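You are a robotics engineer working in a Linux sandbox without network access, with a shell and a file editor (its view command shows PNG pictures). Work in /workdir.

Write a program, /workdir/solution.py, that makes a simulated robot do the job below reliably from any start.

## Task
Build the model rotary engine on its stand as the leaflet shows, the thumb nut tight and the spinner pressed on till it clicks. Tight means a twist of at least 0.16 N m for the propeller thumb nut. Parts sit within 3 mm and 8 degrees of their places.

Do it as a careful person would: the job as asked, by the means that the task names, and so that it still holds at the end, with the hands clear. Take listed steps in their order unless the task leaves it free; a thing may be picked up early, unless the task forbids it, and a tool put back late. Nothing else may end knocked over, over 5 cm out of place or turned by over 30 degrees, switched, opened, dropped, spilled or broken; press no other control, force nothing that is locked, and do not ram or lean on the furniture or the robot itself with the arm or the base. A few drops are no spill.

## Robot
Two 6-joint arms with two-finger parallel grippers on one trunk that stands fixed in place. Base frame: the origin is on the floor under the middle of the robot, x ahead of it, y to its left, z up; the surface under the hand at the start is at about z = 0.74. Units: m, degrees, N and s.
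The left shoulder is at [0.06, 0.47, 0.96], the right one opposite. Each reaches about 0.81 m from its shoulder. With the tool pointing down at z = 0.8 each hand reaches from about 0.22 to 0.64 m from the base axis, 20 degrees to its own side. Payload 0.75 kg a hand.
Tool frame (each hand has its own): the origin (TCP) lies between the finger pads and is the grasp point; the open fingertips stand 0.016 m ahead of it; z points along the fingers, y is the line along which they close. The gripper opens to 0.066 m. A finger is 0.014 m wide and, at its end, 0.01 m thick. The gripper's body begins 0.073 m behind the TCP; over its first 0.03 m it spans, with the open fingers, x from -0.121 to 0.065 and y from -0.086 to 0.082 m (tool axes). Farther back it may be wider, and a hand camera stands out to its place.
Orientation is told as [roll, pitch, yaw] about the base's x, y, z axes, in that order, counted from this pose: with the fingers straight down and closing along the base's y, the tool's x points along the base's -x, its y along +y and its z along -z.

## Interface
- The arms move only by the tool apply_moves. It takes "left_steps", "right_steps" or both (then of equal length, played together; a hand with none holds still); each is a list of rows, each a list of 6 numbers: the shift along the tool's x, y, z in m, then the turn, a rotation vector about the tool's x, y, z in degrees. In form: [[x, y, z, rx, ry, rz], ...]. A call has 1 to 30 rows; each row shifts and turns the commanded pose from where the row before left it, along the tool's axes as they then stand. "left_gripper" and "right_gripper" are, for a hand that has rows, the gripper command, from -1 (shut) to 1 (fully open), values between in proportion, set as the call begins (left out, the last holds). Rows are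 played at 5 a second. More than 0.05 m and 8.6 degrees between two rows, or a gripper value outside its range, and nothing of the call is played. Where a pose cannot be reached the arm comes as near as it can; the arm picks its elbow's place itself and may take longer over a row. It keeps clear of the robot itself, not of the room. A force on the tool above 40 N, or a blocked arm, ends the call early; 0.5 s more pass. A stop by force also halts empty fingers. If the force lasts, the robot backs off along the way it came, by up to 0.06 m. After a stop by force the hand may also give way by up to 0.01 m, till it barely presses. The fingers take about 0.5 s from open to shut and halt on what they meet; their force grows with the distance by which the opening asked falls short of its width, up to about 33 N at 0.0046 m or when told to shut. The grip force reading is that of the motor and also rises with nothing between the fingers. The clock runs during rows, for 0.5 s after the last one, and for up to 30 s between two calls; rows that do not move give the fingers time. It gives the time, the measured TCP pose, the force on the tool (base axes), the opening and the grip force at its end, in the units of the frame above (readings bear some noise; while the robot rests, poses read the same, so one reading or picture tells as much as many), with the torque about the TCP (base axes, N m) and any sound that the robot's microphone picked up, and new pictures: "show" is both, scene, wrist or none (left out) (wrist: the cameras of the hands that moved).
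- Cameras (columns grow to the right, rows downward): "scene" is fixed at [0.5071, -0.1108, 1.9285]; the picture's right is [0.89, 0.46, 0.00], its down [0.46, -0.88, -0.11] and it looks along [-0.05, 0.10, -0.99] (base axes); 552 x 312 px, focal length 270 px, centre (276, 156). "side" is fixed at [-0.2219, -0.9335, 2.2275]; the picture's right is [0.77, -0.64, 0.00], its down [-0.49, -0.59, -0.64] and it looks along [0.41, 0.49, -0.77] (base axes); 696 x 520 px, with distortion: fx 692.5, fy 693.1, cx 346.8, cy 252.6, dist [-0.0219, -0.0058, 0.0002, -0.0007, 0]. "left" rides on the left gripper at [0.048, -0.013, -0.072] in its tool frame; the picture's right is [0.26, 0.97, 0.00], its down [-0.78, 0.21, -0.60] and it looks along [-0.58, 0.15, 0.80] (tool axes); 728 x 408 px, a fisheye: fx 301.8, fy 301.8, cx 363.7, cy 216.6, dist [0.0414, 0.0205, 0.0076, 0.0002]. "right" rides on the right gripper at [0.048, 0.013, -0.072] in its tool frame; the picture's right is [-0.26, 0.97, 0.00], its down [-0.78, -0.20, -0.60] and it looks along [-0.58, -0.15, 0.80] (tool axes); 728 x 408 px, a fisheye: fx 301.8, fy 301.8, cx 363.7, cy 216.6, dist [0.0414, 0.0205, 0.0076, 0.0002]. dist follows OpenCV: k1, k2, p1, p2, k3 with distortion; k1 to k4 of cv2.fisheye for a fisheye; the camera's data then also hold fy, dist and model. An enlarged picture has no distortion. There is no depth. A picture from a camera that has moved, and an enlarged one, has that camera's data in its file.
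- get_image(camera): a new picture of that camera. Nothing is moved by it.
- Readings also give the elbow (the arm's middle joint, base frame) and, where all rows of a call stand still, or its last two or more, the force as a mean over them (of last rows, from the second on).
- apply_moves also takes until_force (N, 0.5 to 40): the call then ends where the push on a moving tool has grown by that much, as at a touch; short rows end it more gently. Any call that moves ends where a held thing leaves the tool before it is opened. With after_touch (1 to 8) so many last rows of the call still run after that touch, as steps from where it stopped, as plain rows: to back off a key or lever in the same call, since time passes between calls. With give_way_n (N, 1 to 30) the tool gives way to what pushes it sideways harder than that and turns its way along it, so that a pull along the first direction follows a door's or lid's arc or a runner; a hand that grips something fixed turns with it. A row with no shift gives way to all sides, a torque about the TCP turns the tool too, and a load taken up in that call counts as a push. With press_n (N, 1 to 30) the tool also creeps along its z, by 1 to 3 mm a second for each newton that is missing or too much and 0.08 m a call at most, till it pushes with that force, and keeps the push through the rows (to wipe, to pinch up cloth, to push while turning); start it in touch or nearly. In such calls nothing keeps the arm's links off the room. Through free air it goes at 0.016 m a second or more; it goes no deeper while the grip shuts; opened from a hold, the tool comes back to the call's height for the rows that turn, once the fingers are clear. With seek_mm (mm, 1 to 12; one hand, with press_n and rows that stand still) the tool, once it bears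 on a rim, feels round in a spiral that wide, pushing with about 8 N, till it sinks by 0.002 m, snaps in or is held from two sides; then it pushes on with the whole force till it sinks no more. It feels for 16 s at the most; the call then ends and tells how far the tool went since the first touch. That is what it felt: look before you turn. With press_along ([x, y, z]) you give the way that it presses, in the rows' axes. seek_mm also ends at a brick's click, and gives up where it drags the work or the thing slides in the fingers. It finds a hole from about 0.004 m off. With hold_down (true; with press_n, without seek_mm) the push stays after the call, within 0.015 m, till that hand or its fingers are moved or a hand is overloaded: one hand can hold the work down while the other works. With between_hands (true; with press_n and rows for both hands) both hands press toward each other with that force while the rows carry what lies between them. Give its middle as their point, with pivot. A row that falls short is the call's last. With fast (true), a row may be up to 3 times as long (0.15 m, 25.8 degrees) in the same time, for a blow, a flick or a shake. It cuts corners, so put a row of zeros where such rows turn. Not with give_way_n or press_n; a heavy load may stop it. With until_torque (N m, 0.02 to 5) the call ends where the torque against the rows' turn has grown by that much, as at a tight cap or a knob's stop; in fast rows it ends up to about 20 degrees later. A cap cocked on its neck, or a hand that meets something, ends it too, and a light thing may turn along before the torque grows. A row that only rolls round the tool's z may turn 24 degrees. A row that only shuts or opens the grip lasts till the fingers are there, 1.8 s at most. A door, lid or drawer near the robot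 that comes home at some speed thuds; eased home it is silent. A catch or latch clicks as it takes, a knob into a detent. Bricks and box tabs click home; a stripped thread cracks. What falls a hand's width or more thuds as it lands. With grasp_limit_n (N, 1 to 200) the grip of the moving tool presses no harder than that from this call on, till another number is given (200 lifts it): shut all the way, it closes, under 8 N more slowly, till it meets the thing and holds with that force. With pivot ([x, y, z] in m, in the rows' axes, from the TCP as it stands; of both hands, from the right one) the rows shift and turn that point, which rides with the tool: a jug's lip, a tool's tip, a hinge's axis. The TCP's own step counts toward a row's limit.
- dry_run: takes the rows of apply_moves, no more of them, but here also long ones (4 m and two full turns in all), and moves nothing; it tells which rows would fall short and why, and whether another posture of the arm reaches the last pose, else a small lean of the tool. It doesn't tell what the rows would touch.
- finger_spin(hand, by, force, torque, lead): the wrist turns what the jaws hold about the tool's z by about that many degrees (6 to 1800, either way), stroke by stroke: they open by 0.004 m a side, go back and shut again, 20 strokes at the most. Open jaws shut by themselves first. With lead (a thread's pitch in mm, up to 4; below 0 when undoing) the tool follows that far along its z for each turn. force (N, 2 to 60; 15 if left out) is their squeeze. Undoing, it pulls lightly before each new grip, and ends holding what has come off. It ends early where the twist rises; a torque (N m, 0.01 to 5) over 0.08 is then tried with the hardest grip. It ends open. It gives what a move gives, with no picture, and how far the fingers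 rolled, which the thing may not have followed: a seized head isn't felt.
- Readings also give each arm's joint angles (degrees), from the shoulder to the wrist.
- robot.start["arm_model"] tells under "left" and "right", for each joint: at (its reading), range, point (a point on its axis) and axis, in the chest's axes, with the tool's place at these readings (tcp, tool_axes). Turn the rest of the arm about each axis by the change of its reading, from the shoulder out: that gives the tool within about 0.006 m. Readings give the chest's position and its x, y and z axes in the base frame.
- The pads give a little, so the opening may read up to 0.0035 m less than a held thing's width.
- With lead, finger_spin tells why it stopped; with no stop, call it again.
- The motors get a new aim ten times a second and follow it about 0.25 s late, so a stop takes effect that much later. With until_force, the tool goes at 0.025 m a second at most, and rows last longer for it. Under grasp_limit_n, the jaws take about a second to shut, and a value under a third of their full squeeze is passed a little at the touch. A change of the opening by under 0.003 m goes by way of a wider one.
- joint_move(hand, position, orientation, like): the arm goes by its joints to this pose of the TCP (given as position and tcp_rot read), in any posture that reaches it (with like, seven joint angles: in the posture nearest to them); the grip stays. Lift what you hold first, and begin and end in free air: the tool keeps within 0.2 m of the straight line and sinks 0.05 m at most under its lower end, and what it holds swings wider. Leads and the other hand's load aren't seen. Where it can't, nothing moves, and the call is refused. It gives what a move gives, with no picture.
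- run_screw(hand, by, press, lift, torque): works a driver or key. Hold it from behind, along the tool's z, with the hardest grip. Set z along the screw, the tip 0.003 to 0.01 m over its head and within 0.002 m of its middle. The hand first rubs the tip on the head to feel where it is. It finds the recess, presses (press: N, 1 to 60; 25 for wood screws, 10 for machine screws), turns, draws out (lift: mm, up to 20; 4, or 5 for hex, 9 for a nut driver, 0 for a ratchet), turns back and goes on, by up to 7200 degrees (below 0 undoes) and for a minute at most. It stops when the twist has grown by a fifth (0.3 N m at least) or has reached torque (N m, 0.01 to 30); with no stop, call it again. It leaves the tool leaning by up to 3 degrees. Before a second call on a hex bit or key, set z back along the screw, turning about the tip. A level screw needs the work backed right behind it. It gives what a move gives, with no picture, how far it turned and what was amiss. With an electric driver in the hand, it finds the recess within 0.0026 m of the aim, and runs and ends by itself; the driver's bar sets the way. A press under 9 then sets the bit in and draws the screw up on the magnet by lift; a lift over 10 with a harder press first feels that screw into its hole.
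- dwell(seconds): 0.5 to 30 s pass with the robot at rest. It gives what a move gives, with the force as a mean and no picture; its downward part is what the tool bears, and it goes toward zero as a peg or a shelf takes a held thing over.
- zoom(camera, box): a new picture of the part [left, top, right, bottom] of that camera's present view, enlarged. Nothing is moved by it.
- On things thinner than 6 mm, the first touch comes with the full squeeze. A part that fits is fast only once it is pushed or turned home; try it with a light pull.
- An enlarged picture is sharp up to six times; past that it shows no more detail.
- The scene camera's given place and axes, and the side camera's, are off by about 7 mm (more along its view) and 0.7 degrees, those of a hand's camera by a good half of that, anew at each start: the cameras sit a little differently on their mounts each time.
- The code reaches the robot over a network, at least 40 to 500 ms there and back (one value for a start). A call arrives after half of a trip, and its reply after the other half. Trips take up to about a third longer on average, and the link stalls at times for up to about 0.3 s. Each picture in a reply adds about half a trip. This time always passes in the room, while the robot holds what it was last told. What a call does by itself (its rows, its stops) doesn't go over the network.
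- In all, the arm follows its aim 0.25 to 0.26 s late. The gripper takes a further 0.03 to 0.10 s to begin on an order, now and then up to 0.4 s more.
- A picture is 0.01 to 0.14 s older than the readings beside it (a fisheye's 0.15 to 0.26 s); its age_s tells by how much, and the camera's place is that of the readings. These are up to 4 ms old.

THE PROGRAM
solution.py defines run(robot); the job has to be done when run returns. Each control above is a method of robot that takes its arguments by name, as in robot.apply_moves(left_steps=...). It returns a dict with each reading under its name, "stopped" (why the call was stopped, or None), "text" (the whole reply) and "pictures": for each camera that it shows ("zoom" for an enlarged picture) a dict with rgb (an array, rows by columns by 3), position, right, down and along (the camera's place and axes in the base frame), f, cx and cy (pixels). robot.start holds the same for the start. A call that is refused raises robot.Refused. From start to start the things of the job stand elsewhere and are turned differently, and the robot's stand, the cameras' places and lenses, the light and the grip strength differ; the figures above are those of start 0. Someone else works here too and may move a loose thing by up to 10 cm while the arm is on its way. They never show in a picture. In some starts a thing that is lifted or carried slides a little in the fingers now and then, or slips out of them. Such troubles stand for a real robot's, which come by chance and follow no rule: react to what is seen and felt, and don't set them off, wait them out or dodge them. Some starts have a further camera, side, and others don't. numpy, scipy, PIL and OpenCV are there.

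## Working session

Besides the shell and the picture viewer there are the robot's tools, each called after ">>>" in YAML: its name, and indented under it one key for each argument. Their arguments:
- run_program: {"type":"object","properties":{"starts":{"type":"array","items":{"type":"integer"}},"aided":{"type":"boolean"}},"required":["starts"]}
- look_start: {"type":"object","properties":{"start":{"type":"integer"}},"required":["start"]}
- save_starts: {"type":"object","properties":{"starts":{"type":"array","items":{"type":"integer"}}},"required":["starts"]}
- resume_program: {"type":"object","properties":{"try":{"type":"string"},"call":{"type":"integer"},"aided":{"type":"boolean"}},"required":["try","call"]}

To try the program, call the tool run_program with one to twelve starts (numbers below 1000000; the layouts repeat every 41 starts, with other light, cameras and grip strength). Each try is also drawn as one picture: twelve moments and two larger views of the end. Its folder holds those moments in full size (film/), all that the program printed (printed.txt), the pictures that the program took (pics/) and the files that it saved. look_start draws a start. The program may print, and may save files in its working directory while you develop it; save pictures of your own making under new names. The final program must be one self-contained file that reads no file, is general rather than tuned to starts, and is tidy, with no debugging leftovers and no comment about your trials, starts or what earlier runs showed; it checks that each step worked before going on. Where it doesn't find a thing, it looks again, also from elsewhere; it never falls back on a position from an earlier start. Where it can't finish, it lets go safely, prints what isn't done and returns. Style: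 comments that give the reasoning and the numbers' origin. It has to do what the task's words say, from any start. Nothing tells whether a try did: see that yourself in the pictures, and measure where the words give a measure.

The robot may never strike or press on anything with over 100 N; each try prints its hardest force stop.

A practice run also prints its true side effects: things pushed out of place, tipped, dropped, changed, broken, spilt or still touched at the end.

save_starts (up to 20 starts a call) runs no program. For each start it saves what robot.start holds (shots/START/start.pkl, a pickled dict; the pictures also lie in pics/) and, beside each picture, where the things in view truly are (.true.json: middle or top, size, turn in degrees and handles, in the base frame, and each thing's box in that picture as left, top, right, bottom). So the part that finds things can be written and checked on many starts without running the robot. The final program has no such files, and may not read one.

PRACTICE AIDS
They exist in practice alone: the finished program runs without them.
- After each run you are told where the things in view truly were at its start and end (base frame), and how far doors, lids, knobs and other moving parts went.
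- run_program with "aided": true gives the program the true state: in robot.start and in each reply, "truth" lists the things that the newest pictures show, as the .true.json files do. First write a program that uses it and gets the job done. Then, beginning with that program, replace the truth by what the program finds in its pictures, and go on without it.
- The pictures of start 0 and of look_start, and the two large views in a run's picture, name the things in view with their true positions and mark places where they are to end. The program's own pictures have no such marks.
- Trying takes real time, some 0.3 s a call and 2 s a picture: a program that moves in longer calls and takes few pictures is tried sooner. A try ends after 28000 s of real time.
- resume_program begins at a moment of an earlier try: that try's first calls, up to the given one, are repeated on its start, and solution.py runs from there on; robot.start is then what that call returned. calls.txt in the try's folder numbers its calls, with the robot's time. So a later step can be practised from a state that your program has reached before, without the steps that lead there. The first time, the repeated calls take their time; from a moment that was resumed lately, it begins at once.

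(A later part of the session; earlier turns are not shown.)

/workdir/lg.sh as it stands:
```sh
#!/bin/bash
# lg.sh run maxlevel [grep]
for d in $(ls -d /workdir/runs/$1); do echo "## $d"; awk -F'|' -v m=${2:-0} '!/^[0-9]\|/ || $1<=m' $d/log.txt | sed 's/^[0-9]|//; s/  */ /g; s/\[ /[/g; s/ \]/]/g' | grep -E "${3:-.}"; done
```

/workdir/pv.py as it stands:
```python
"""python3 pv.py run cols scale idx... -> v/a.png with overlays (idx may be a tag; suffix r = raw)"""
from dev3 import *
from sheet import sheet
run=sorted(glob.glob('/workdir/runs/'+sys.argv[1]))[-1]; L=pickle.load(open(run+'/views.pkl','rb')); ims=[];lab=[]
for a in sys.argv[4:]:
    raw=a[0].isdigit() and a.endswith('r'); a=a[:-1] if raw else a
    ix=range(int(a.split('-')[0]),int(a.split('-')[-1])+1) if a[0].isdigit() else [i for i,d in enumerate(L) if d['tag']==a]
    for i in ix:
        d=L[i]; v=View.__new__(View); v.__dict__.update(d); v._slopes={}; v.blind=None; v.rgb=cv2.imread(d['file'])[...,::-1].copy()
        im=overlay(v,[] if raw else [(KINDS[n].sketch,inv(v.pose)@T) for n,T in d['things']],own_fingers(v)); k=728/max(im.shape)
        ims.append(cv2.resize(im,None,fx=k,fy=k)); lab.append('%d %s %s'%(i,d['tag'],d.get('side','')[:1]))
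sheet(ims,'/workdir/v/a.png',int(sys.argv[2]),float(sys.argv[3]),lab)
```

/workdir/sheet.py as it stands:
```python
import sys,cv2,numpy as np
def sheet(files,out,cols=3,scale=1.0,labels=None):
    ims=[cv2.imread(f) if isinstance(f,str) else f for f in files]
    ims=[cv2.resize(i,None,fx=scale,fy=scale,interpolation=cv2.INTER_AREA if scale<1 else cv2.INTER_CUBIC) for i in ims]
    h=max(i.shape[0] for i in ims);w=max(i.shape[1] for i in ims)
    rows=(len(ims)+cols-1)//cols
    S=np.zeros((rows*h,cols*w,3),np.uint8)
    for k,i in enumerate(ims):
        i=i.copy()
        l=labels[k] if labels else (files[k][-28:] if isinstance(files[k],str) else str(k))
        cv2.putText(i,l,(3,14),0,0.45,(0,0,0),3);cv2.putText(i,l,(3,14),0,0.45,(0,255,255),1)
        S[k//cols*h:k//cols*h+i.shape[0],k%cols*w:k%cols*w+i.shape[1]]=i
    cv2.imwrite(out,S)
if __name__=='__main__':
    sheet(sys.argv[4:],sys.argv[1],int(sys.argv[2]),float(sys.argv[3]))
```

View /workdir/v/a.png

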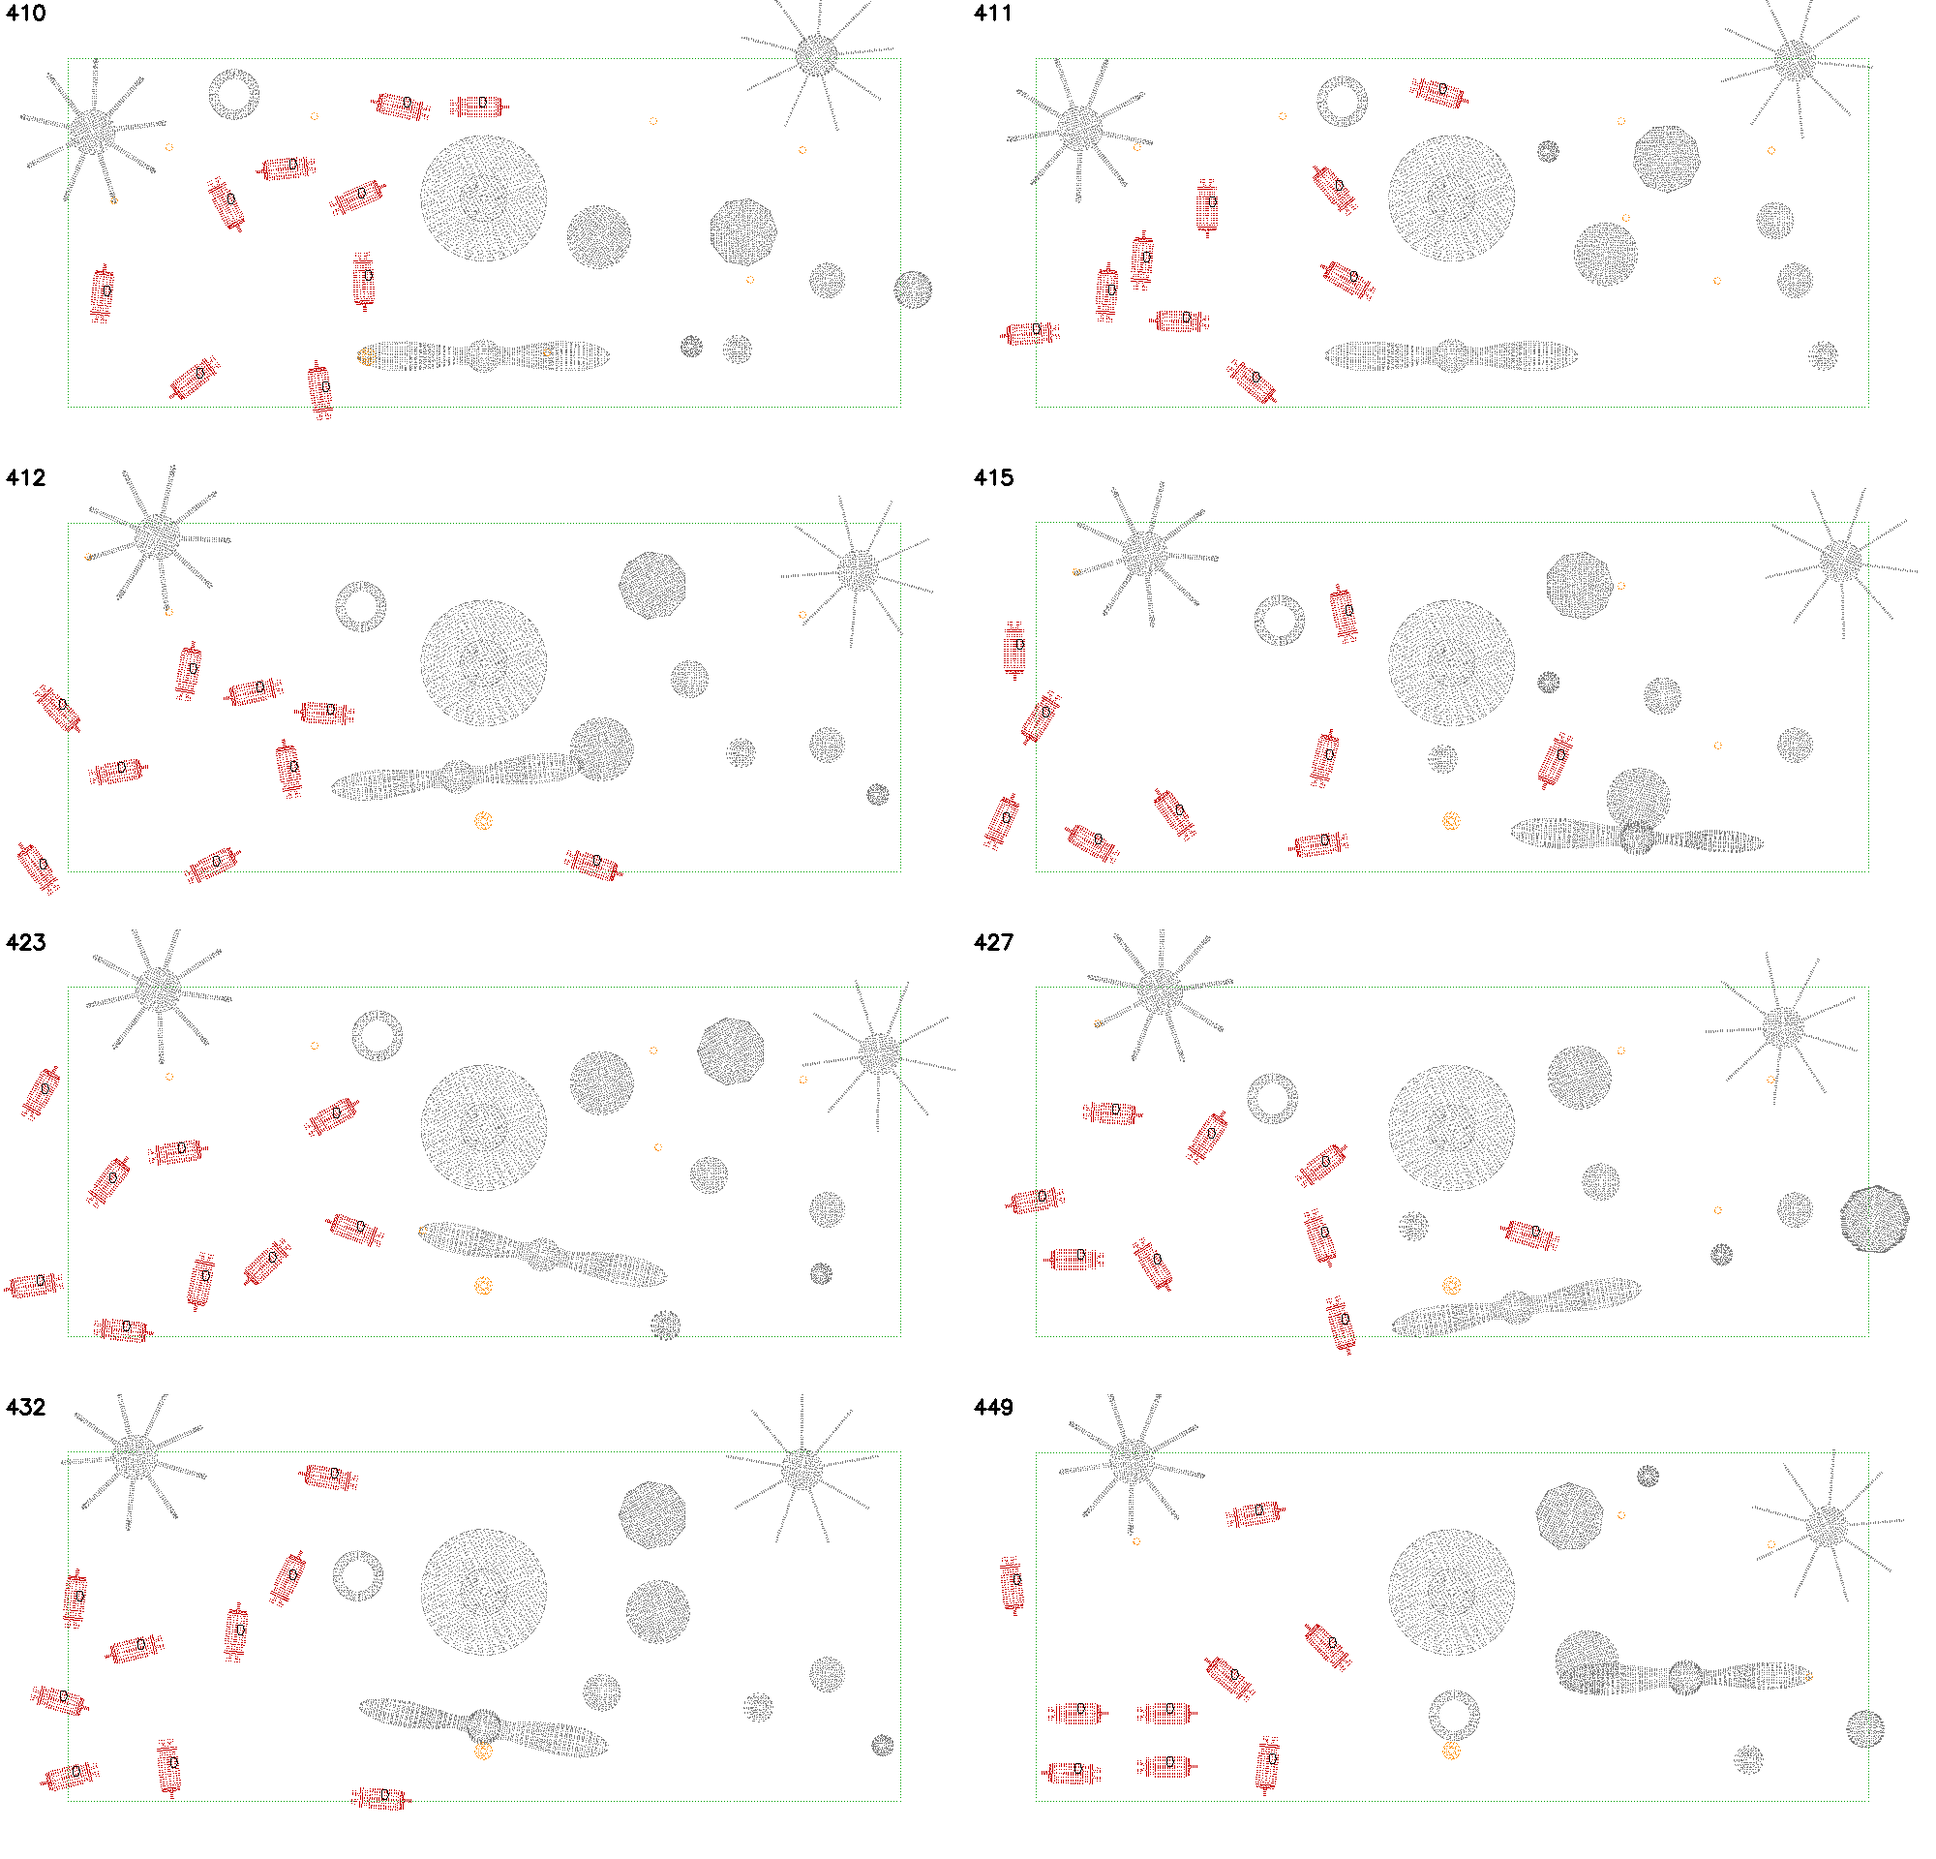

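```bash
cd /workdir; sed -n 1,60p src/b_grid.py; sed -n 95,252p src/d_shape.py
```

```text
from a_geom import *

# ---------------------------------------------------------------- enlarged pictures, and the mat's grid

GRID = 20 * MM          # pitch of the lines printed on the cutting mat


class View:
    """An enlarged picture: a pinhole camera without distortion."""

    def __init__(self, picture):
        self.rgb = picture['rgb']
        self.f, self.centre = picture['f'], np.array([picture['cx'], picture['cy']]) - 0.5
        self.size = np.array(self.rgb.shape[1::-1])
        self.read = camera_pose(picture)
        self.doubt = np.zeros((6, 6))       # how unsure its place is, where that matters
        self.blind = None                   # pixels that are not to be looked at
        self._lines, self._slopes = None, {}

    def project(self, points):
        return points[..., :2] / np.maximum(points[..., 2:], 1e-3) * self.f + self.centre

    def rays(self, pixels):
        pixels = np.asarray(pixels, float)
        return np.concatenate([(pixels - self.centre) / self.f, np.ones_like(pixels[..., :1])], -1)

    def inside(self, pixels, margin=0):
        within = np.all((pixels >= margin) & (pixels <= self.size - 1 - margin), -1)
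        if self.blind is not None:
            column, row = np.moveaxis(np.clip(pixels, 0, self.size - 1).astype(int), -1, 0)
            within &= ~self.blind[row, column]
        return within

    def without(self, shape, T):
        """A copy that is blind to a shape and to a millimetre round it, so that its edges can't pass for another's."""
        T, mask = inv(self.pose) @ T, np.zeros(self.rgb.shape[:2], np.uint8)
        for *_, corners in shape.solids:
            pixels = np.clip(self.project(apply(T, corners)), -9000, 9000).astype(np.int32)
            cv2.fillConvexPoly(mask, cv2.convexHull(pixels), 1)
        other = copy.copy(self)
        other.blind = cv2.distanceTransform(1 - mask, cv2.DIST_L2, 3) < 2 + 0.8 * MM * self.f / norm(T[:3, 3])
        other._slopes = {}
        return other

    def slopes(self, level):
        """Each colour's slope along columns and rows, and the brightness, in the picture halved so many times."""
        if level not in self._slopes:
            small = cv2.resize(self.rgb.astype(np.float32), None, fx=0.5 ** level, fy=0.5 ** level,
                               interpolation=cv2.INTER_AREA)
            small = cv2.GaussianBlur(small, (0, 0), 0.7 if level else 1.0)
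            self._slopes[level] = [cv2.Sobel(small, -1, i, 1 - i, scale=1 / 8) for i in (1, 0)] + [small.mean(2) + 40]
            if self.blind is not None:
                for slope in self._slopes[level][:2]:
                    slope[cv2.resize(self.blind.astype(np.uint8), small.shape[1::-1], interpolation=cv2.INTER_NEAREST) > 0] = 0
        return self._slopes[level]

    def grid_lines(self, distance):
        """Points on the mat's pale lines, each as its ray and the normal of the plane through the line."""
        if self._lines is None:
            # Work at a scale where a line (under 1 mm wide) is about two pixels wide.

    def distances(self, points, beyond=0.03):
        """How far each point lies outside the solids, at the least; below zero inside."""
        distance = np.full(len(points), beyond)
        for planes, middle, radius, _ in self.solids:
            offset = points - middle
            near = np.nonzero(np.einsum('ij,ij->i', offset, offset) < (radius + beyond) ** 2)[0]
            if len(near):
                distance[near] = np.minimum(distance[near], (planes[:, :3] @ points[near].T + planes[:, 3:]).max(0))
        return distance

    def outline(self, eye):
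        """Points, tangents and weights of all edges, with the flanks as they are seen from a point."""
        points, tangents, weights = [self.points], [self.tangents], [self.weights]
        for a, b, ra, rb, weight in self.flanks:
            length = norm(b - a)
            axis = (b - a) / length
            height = (eye - a) @ axis
            out = eye - a - height * axis
            cosine = (ra + (rb - ra) * height / length) / max(norm(out), 1e-6)
            if abs(cosine) < 0.95:
                count = int(np.clip(length / (1.5 * MM), 2, 24))
                for sign in (1, -1):
                    n = cosine * unit(out) + sign * np.sqrt(1 - cosine ** 2) * np.cross(axis, unit(out))
                    run = b + rb * n - a - ra * n
                    points.append(a + ra * n + np.outer((np.arange(count) + 0.5) / count, run))
                    tangents.append(np.tile(unit(run), (count, 1)))
                    weights.append(np.full(count, weight))
        return np.concatenate(points), np.concatenate(tangents), np.concatenate(weights)

    def hides(self, points, eye, grown=-0.12 * MM):
        """Which points are hidden from the eye by the solids, each grown by a margin."""
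        hidden = np.zeros(len(points), bool)
        to_eye = eye - points
        way = unit(to_eye)
        for planes, middle, radius, _ in self.solids:
            near = np.nonzero(~hidden & (norm(np.cross(middle - points, way)) < radius + grown))[0]
            if len(near):
                start = points[near] @ planes[:, :3].T + planes[:, 3] - grown
                rate = to_eye[near] @ planes[:, :3].T
                cut = -start / np.where(np.abs(rate) < 1e-12, 1e-12, rate)
                enters, leaves = np.where(rate < 0, cut, 0).max(1), np.where(rate >= 0, cut, 1).min(1)
                hidden[near] = np.maximum(enters, 0) < np.minimum(leaves, 1)
        return hidden


def seen_edges(view, shape, T, cover=None):
    """The edges of a shape at pose T in the camera's frame that the picture can show.

    cover is a shape in the camera's frame that may hide some of them.
    """
    eye = inv(T)[:3, 3]
    points, tangents, weights = shape.outline(eye)
    keep = np.nonzero(view.inside(view.project(apply(T, points)), 3) & (apply(T, points)[:, 2] > 0.02)
                      & (norm(np.cross(tangents, unit(points - eye))) > 0.2))[0]
    keep = keep[~shape.hides(points[keep], eye)]
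    if cover is not None:
        keep = keep[~cover.hides(apply(T, points[keep]), np.zeros(3), 0.0)]
    return points[keep], tangents[keep], weights[keep]


def edge_pixels(view, T, points, tangents):
    """The edge points in the picture, and the unit normals of the edges there."""
    p = apply(T, points)
    pixels = view.project(p)
    along = unit(view.project(p + 1e-4 * tangents @ T[:3, :3].T) - pixels)
    return pixels, along[:, ::-1] * [-1, 1]


def edges_near(view, pixels, normals, reach):
    """For each point, the offsets and strengths (0 to 1) of up to three edges within reach along its normal."""
    level = int(np.clip(np.log2(reach / 6), 0, 3))
    scale, steps = 2 ** level, int(np.ceil(reach / 2 ** level)) + 1
    grid = ((pixels + 0.5) / scale - 0.5)[:, None] + normals[:, None] * np.arange(-steps, steps + 1)[:, None]
    gx, gy, light = (cv2.remap(g, grid.astype(np.float32), None, cv2.INTER_LINEAR) for g in view.slopes(level))
    nx, ny = normals.T[:, :, None, None]
    across, along = norm(gx * nx + gy * ny), norm(gy * nx - gx * ny)
    left, middle, right = across[:, :-2], across[:, 1:-1], across[:, 2:]
    peak = (middle > left) & (middle >= right) & (along[:, 1:-1] < 0.6 * middle)
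    strength = np.where(peak, middle ** 2 / (middle ** 2 + (EDGE_SLOPE * light[:, 1:-1]) ** 2 + 1e-9), 0)
    offset = np.arange(1 - steps, steps) + 0.5 * (left - right) / np.minimum(left - 2 * middle + right, -1e-9)
    best = np.argsort(-strength, 1)[:, :3]
    return np.take_along_axis(offset, best, 1) * scale, np.take_along_axis(strength, best, 1)


EDGE_SLOPE = 0.03       # change of log brightness per pixel at which an edge counts half


def edge_terms(view, T, edges, found, width):
    """Normal equations that pull a shape at T (camera frame) onto the edges found, and the weight that fits."""
    points, _, weights = edges
    pixels, normals, offsets, strengths = found
    p = apply(T, points)
    misses = np.sum((view.project(p) - pixels) * normals, 1)[:, None] - offsets
    votes = strengths / (1 + (misses / width) ** 2) ** 2
    best = np.argmax(votes, 1)[:, None]
    miss, vote = np.take_along_axis(misses, best, 1)[:, 0], np.take_along_axis(votes, best, 1)[:, 0] * weights
    slope = np.c_[normals, -np.sum(normals * p[:, :2], 1) / p[:, 2]] * (view.f / p[:, 2:])
    J = np.c_[slope, np.cross(p - T[:3, 3], slope)]
    # Neighbouring points share their errors, so each counts as no better than a pixel.
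    w = vote / max(width, 1.0) ** 2
    return (J.T * w) @ J, (J.T * w) @ miss, vote


def fit_shape(view, shape, T, spread, reach=3 * MM, cover=None, prior=None):
    """Refines the pose T of a shape in the camera's frame.

    spread is the 6 x 6 covariance of the prior (T unless given), reach how far off T may be.
    Returns the pose, the information that the picture gave, and the share of the edges that was found.
    """
    prior, firm = T if prior is None else prior, np.linalg.inv(spread)
    pixel = norm(T[:3, 3]) / view.f
    least = max(4.0, 0.6 * MM / pixel)
    reach = max(reach / pixel, least)
    while True:
        edges = seen_edges(view, shape, T, cover)
        if len(edges[0]) < 12:
            return T, np.zeros((6, 6)), 0.0
        pixels, normals = edge_pixels(view, T, *edges[:2])
        found = (pixels, normals, *edges_near(view, pixels, normals, reach))
        for width in np.array([0.6, 0.45, 0.3, 0.25]) * reach:
            H, g, vote = edge_terms(view, T, edges, found, width)
            T = nudged(T, -np.linalg.solve(H + firm, g + firm @ gap(prior, T)))
        if reach <= least:
            return T, H, edge_terms(view, T, edges, found, least / 2)[2].sum() / edges[2].sum()
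        reach = max(reach * 0.5, least)


def shares_shifted(view, shape, T, shifts, cover=None):
    """For each of many small shifts of a shape, the share of its edges that lie right on one in the picture."""
    points, tangents, weights = seen_edges(view, shape, T, cover)
    if len(points) < 12:
        return np.zeros(len(shifts))
    thin = slice(None, None, len(points) // 400 + 1)
    nx, ny = edge_pixels(view, T, points[thin], tangents[thin])[1].T[..., None]
    points = apply(T, points[thin])
    level = int(np.clip(np.log2(0.35 * MM * view.f / norm(points.mean(0))), 0, 3))
    grid = (view.project(points + shifts[:, None]) + 0.5) / 2 ** level - 0.5
    gx, gy, light = (cv2.remap(g, grid.astype(np.float32), None, cv2.INTER_LINEAR) for g in view.slopes(level))
    across, along = np.sum((gx * nx + gy * ny) ** 2, -1), np.sum((gy * nx - gx * ny) ** 2, -1)
    return across / (across + 3 * along + (EDGE_SLOPE * light) ** 2 + 1e-9) @ weights[thin] / weights[thin].sum()


def share_seen(view, shape, T, width=1 * MM, cover=None):
    """The share of a shape's edges that the picture shows within about this width, without any fitting."""
    edges = seen_edges(view, shape, T, cover)
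    if len(edges[0]) < 12:
        return 0.0
    pixels, normals = edge_pixels(view, T, *edges[:2])
    width = max(width * view.f / norm(T[:3, 3]), 2.0)
    offsets, strengths = edges_near(view, pixels, normals, 2 * width)
    return (strengths / (1 + (offsets / width) ** 2) ** 2).max(1) @ edges[2] / edges[2].sum()


def spread_of(shift, lean, axes=np.eye(3)):
    """A pose covariance from spreads along and about three axes (the columns)."""
    B = np.kron(np.eye(2), axes)
    return B @ np.diag(np.r_[np.broadcast_to(shift, 3), np.broadcast_to(lean, 3)] ** 2) @ B.T
```

```bash
cd /workdir; ./lg.sh "030*start412" 1 '!!|TROUBLE|choose|inspect|at grasp|shut|before' | awk -F'|' '($1>=277 && $1<=330) || ($1>=1150 && $1<=1185) || ($1>=3170 && $1<=3240)' | cut -c1-210; echo; ./lg.sh "030*start412" 1 '!!.*stopped' | cut -c1-130;  echo; ./lg.sh "030*start411" 1 '!!|TROUBLE|choose|inspect|at grasp|shut|before|model|over' | awk -F'|' '($1>=140 && $1<=190) || ($1>=409 && $1<=505)' | cut -c1-190
```

```text
287|410 inspect cylinder [268.74 462.75 2.15] z [-0.51 0.69 -0.51] merit 0.72
287|410 choose cylinder left cost 35.9 lean 98 z [-0.26 0.96 0.13] tip [29. 3. 0.] at [335. 347. 12.] roll -58 31
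292|422 before [0.24 0.16 0.1 -0.04 -0.07 0.1] share 0.61
298|427 !! [] stopped in row 1 (left hand): the force on the tool passed its limit at 41 N (the readings are from after the stop); the commanded pose is now the measured one
298|427 TROUBLE the left arm was stopped: stopped in row 1 (left hand): the force on the tool passed its limit at 41 N (the readings are from after the stop); the commanded pose is now the measured one
325|465 inspect cylinder [268.9 462.98 1.88] z [-0.53 0.72 -0.46] merit 0.71
325|465 choose cylinder left cost 36.2 lean 98 z [-0.26 0.96 0.13] tip [29. 3. 0.] at [335. 347. 12.] roll -58 31
325|465 TROUBLE there is no free way for the left hand
1171|1734 inspect cylinder [328.17 346.77 8.51] z [-0.56 -0.06 0.83] merit 0.68
1171|1734 choose cylinder left cost 12.5 lean 7 z [0.13 0.13 -0.98] tip [40. 0. -3.] at [335. 347. 11.] roll 32 99
1176|1753 before [0.77 -0.01 0.32 -0.51 -0.52 0.98] share 0.39
1183|1759 TROUBLE the fingers do not get down beside the cylinder
3181|4497 inspect crankcase cover [416.12 -101.67 0.05] z [0. -0. 1.] merit 0.85
3191|4511 inspect propeller [387.54 47.46 0.47] z [-0.02 0.02 1.] merit 0.66
3191|4511 choose propeller left cost 1.2 z [0.08 -0.04 -1.] tip [0. -0. 2.] at [355. 95. 0.] roll 0 19
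3197|4539 before [-0.26 0.13 -0.06 -0.06 -0.23 0.61] share 0.77
3203|4544 at grasp [-0.82 -1.09 -0.07 -0.14 0.2 -0.41]
3204|4546 shut 32.9 29.3 [-0.79 0.11 -1.07 -0.04 0.25 -0.44]
3207|4548 choose propeller left cost 0.1 z [0.09 -0.05 -0.99] tip [-1. 0. 1.] at [355. 95. 0.] roll 0 1
3208|4559 !! [] stopped in row 19 (left hand): the held thing left the tool; the commanded pose is now the measured one
3208|4559 TROUBLE the propeller slipped out of the fingers
3234|4595 inspect crankcase cover [416.36 -101.67 -0.19] z [-0. -0. 1.] merit 0.74
3234|4595 choose crankcase cover left cost 1.5 z [0.25 -0.43 -0.87] tip [-3. 6. 4.] at [505. 20. 78.] roll -0 10

## /workdir/runs/030_start412
298|427 !! [] stopped in row 1 (left hand): the force on the tool passed its limit at 41 N (the readings are from after the stop);
478|689 !! [] stopped in row 2 (left hand): the force on the tool passed its limit at 45 N (the readings are from after the stop);
513|747 !! [] stopped in row 2 (left hand): the force on the tool passed its limit at 42 N (the readings are from after the stop);
750|1104 !! [] stopped in row 2 (left hand): the force on the tool passed its limit at 46 N (the readings are from after the stop)
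911|1330 !! [] stopped in row 2 (left hand): the force on the tool passed its limit at 43 N (the readings are from after the stop)
1039|1532 !! [] stopped in row 2 (left hand): the force on the tool passed its limit at 48 N (the readings are from after the stop
1082|1596 !! [] stopped in row 2 (left hand): the force on the tool passed its limit at 42 N (the readings are from after the stop
1235|1839 !! [] stopped in row 2 (left hand): the force on the tool passed its limit at 47 N (the readings are from after the stop
1271|1897 !! [] stopped in row 2 (left hand): the force on the tool passed its limit at 42 N (the readings are from after the stop
1610|2423 !! [] stopped in row 2 (right hand): the force on the tool passed its limit at 42 N (the readings are from after the sto
3208|4559 !! [] stopped in row 19 (left hand): the held thing left the tool; the commanded pose is now the measured one

146|261 at grasp [1.5 0.28 -1.38 -0.33 0.51 -0.36]
147|262 shut 45.9 29.9 [2.71 0.3 -1.34 -0.41 0.34 -0.02]
150|265 choose intake pipe ring left cost 0.2 z [-0.22 -0.54 -0.81] tip [-0. -3. 9.] at [505. 20. 38.] roll 0 1
163|293 model [-0.43 0.44 0.43 -0.] [0.74 0.22]
168|300 over [-0.05 -0.13 2.73 0.25 -0.18 0.08] True
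175|305 model [-0.09 -0.07 -0.1 -0.01] [0. 0.35]
175|305 over [0.24 0.16 5.23 0.13 -0.23 0.14] False
181|310 model [-0.66 -0.19 0.01 -0.] [0. 0.36]
183|314 over [0.62 -0.3 5.44 -0. -0.7 0.18] False
188|317 model [-0.64 -0.35 0.03 -0.] [0. 0.39]
188|317 TROUBLE the intake pipe ring and the stand do not show together
420|622 inspect cylinder [369.22 428.15 17.76] z [-0. 0.3 0.95] merit 0.71
420|622 choose cylinder left cost 8.4 lean -30 z [-0.26 -0.48 -0.84] tip [39. -3. -5.] at [527. 33. 66.] roll 0 8
426|637 before [0.49 0.24 0.21 -0.85 -0.22 0.63] share 0.60
434|646 TROUBLE the fingers do not get down beside the cylinder
451|675 model [-0.17 -0.31 -0.29 -0.24] [0.69 0.68]
461|689 inspect cylinder [370.86 426.24 9.43] z [-0.05 0.14 0.99] merit 0.72
461|689 choose cylinder left cost 7.5 lean 0 z [0. 0. -1.] tip [30. 0. -3.] at [321. 391. 11.] roll 32 46
466|703 before [-1.02 -0.07 -0.26 0.22 0.12 -1.17] share 0.22
466|703 TROUBLE the cylinder has been moved
481|723 model [0.11 -0.12 -0.24 0.15] [0.69 0.66]
491|740 inspect cylinder [369.13 428.42 19.28] z [-0. 0.35 0.94] merit 0.72
491|740 choose cylinder left cost 8.3 lean -30 z [-0.26 -0.48 -0.84] tip [29. -1. -3.] at [527. 33. 66.] roll 0 4
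497|759 before [0.04 0.35 0.06 -0.06 -0.27 0.04] share 0.66
502|765 TROUBLE the fingers do not get down beside the cylinder
```

```bash
cd /workdir; ./lg.sh "030*start412" 2 'pic' | awk -F'|' '($1>=277 && $1<=330)' | tr '\n' ';'; echo; ./lg.sh "030*start411" 2 'pic' | awk -F'|' '($1>=160 && $1<=190) || ($1>=409 && $1<=505)' | tr '\n' ';';  ./lg.sh "030*start411" 2 'sink' | awk -F'|' '($1>=409 && $1<=505)'; ./lg.sh "030*start412" 2 '' | awk -F'|' '($1>=465 && $1<=480)' | cut -c1-150; python3 - <<'E'
import json,glob
for s in (411,412):
    f=sorted(glob.glob('/workdir/runs/030_start%d/*'%s)); print([x.split('/')[-1] for x in f if not x.endswith('.jpg') and 'ck_' not in x])
E
```

```text
277|388 pic 52 placed;277|388 pic 53 placed;280|404 pic 54 bearings;285|410 pic 55 bearings;287|410 pic 56 inspect;287|410 pic 57 inspect;290|421 pic 58 bearings;292|422 pic 59 before;308|446 pic 60 bearings;313|451 pic 61 bearings;315|452 pic 62 stand;315|452 pic 63 stand;318|459 pic 64 bearings;323|464 pic 65 bearings;325|465 pic 66 inspect;325|465 pic 67 inspect;
163|293 pic 34 relate;163|293 pic 35 relate;175|305 pic 36 relate;175|305 pic 37 relate;181|310 pic 38 relate;181|310 pic 39 relate;188|317 pic 40 relate;188|317 pic 41 relate;409|604 pic 75 placed;409|604 pic 76 placed;413|615 pic 77 bearings;418|620 pic 78 bearings;420|622 pic 79 inspect;420|622 pic 80 inspect;424|635 pic 81 bearings;426|637 pic 82 before;444|667 pic 83 bearings;449|673 pic 84 bearings;451|675 pic 85 stand;451|675 pic 86 stand;454|682 pic 87 bearings;459|688 pic 88 bearings;461|689 pic 89 inspect;461|689 pic 90 inspect;464|701 pic 91 bearings;466|703 pic 92 before;474|715 pic 93 bearings;479|722 pic 94 bearings;481|723 pic 95 stand;481|723 pic 96 stand;484|732 pic 97 bearings;489|738 pic 98 bearings;491|740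 pic 99 inspect;491|740 pic 100 inspect;495|757 pic 101 bearings;497|759 pic 102 before;431|642 sink [-7.22 -2.03 13.37 0.96 -0.97 0.19] 
432|643 sink [-2.54 -0.27 5.3 0.89 -1.05 0.32] 
433|644 sink [-2.2 -0.09 4.48 0.74 -1.3 0.31] 
434|646 sink [-2.28 0.14 4.82 0.69 -1.36 0.4] 
499|761 sink [-6.03 -2.01 12.94 -0.25 0.11 0.19] 
500|762 sink [-3.19 -1.1 5.23 -0.38 -0.01 0.11] 
501|763 sink [-2.88 -0.73 4.83 -0.9 -0.22 0.29] 
502|765 sink [-3.61 -0.72 5.02 -0.81 -1.06 0.71] 
465|672 shut 19.6 29.2 [-0.19 -0.01 0.21 0.36 0.38 0.46]
468|675 grip [0.31 -0.49 1.18 -0.26 1.05 0.31] [0.76 0.76 0.76 0.76] opening 19.6 lean 89 [30.62 6.35 0.08]
468|675 pic 100 grip
468|675 choose cylinder left cost 34.5 lean 89 z [0.01 1. -0.01] tip [31. 6. 0.] at [335. 347. 14.] roll -58 2
471|683 grip [0.17 -0.07 0.08 -0.02 0.47 0.25] [0.74 0.74] opening 19.6 lean 89 [30.71 6.43 0.02]
473|686 sink [-0.86 -0.17 9.41 -0.21 0.75 0.08] 
474|686 sink [0.33 0.35 4.96 -0.18 0.43 0.11] 
475|687 sink [-0.06 0.56 1.37 -0.11 0.46 0.11] 
476|688 sink [0.04 0.65 1.28 -0.11 0.46 0.12] 
477|689 sink [0.04 0.65 1.17 -0.11 0.42 0.12] 
477|689 put down [0.05 0.62 4.41 -0.09 -12.58 0.13]
478|689 !! [] stopped in row 2 (left hand): the force on the tool passed its limit at 45 N (the readings are from after the stop); the commanded pose 
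['calls.txt', 'film', 'film.png', 'log.txt', 'pics', 'printed.txt', 'solution.py', 'views.pkl']
['calls.txt', 'film', 'film.png', 'log.txt', 'pics', 'printed.txt', 'solution.py', 'views.pkl']
```

```bash
cd /workdir; python3 pv.py '030*start412' 3 0.7 56 57 59 && cp v/a.png v/b.png; python3 pv.py '030*start411' 4 0.6 34-37 79 80 82 89 90 92 99 102
```

```text
(no output)
```

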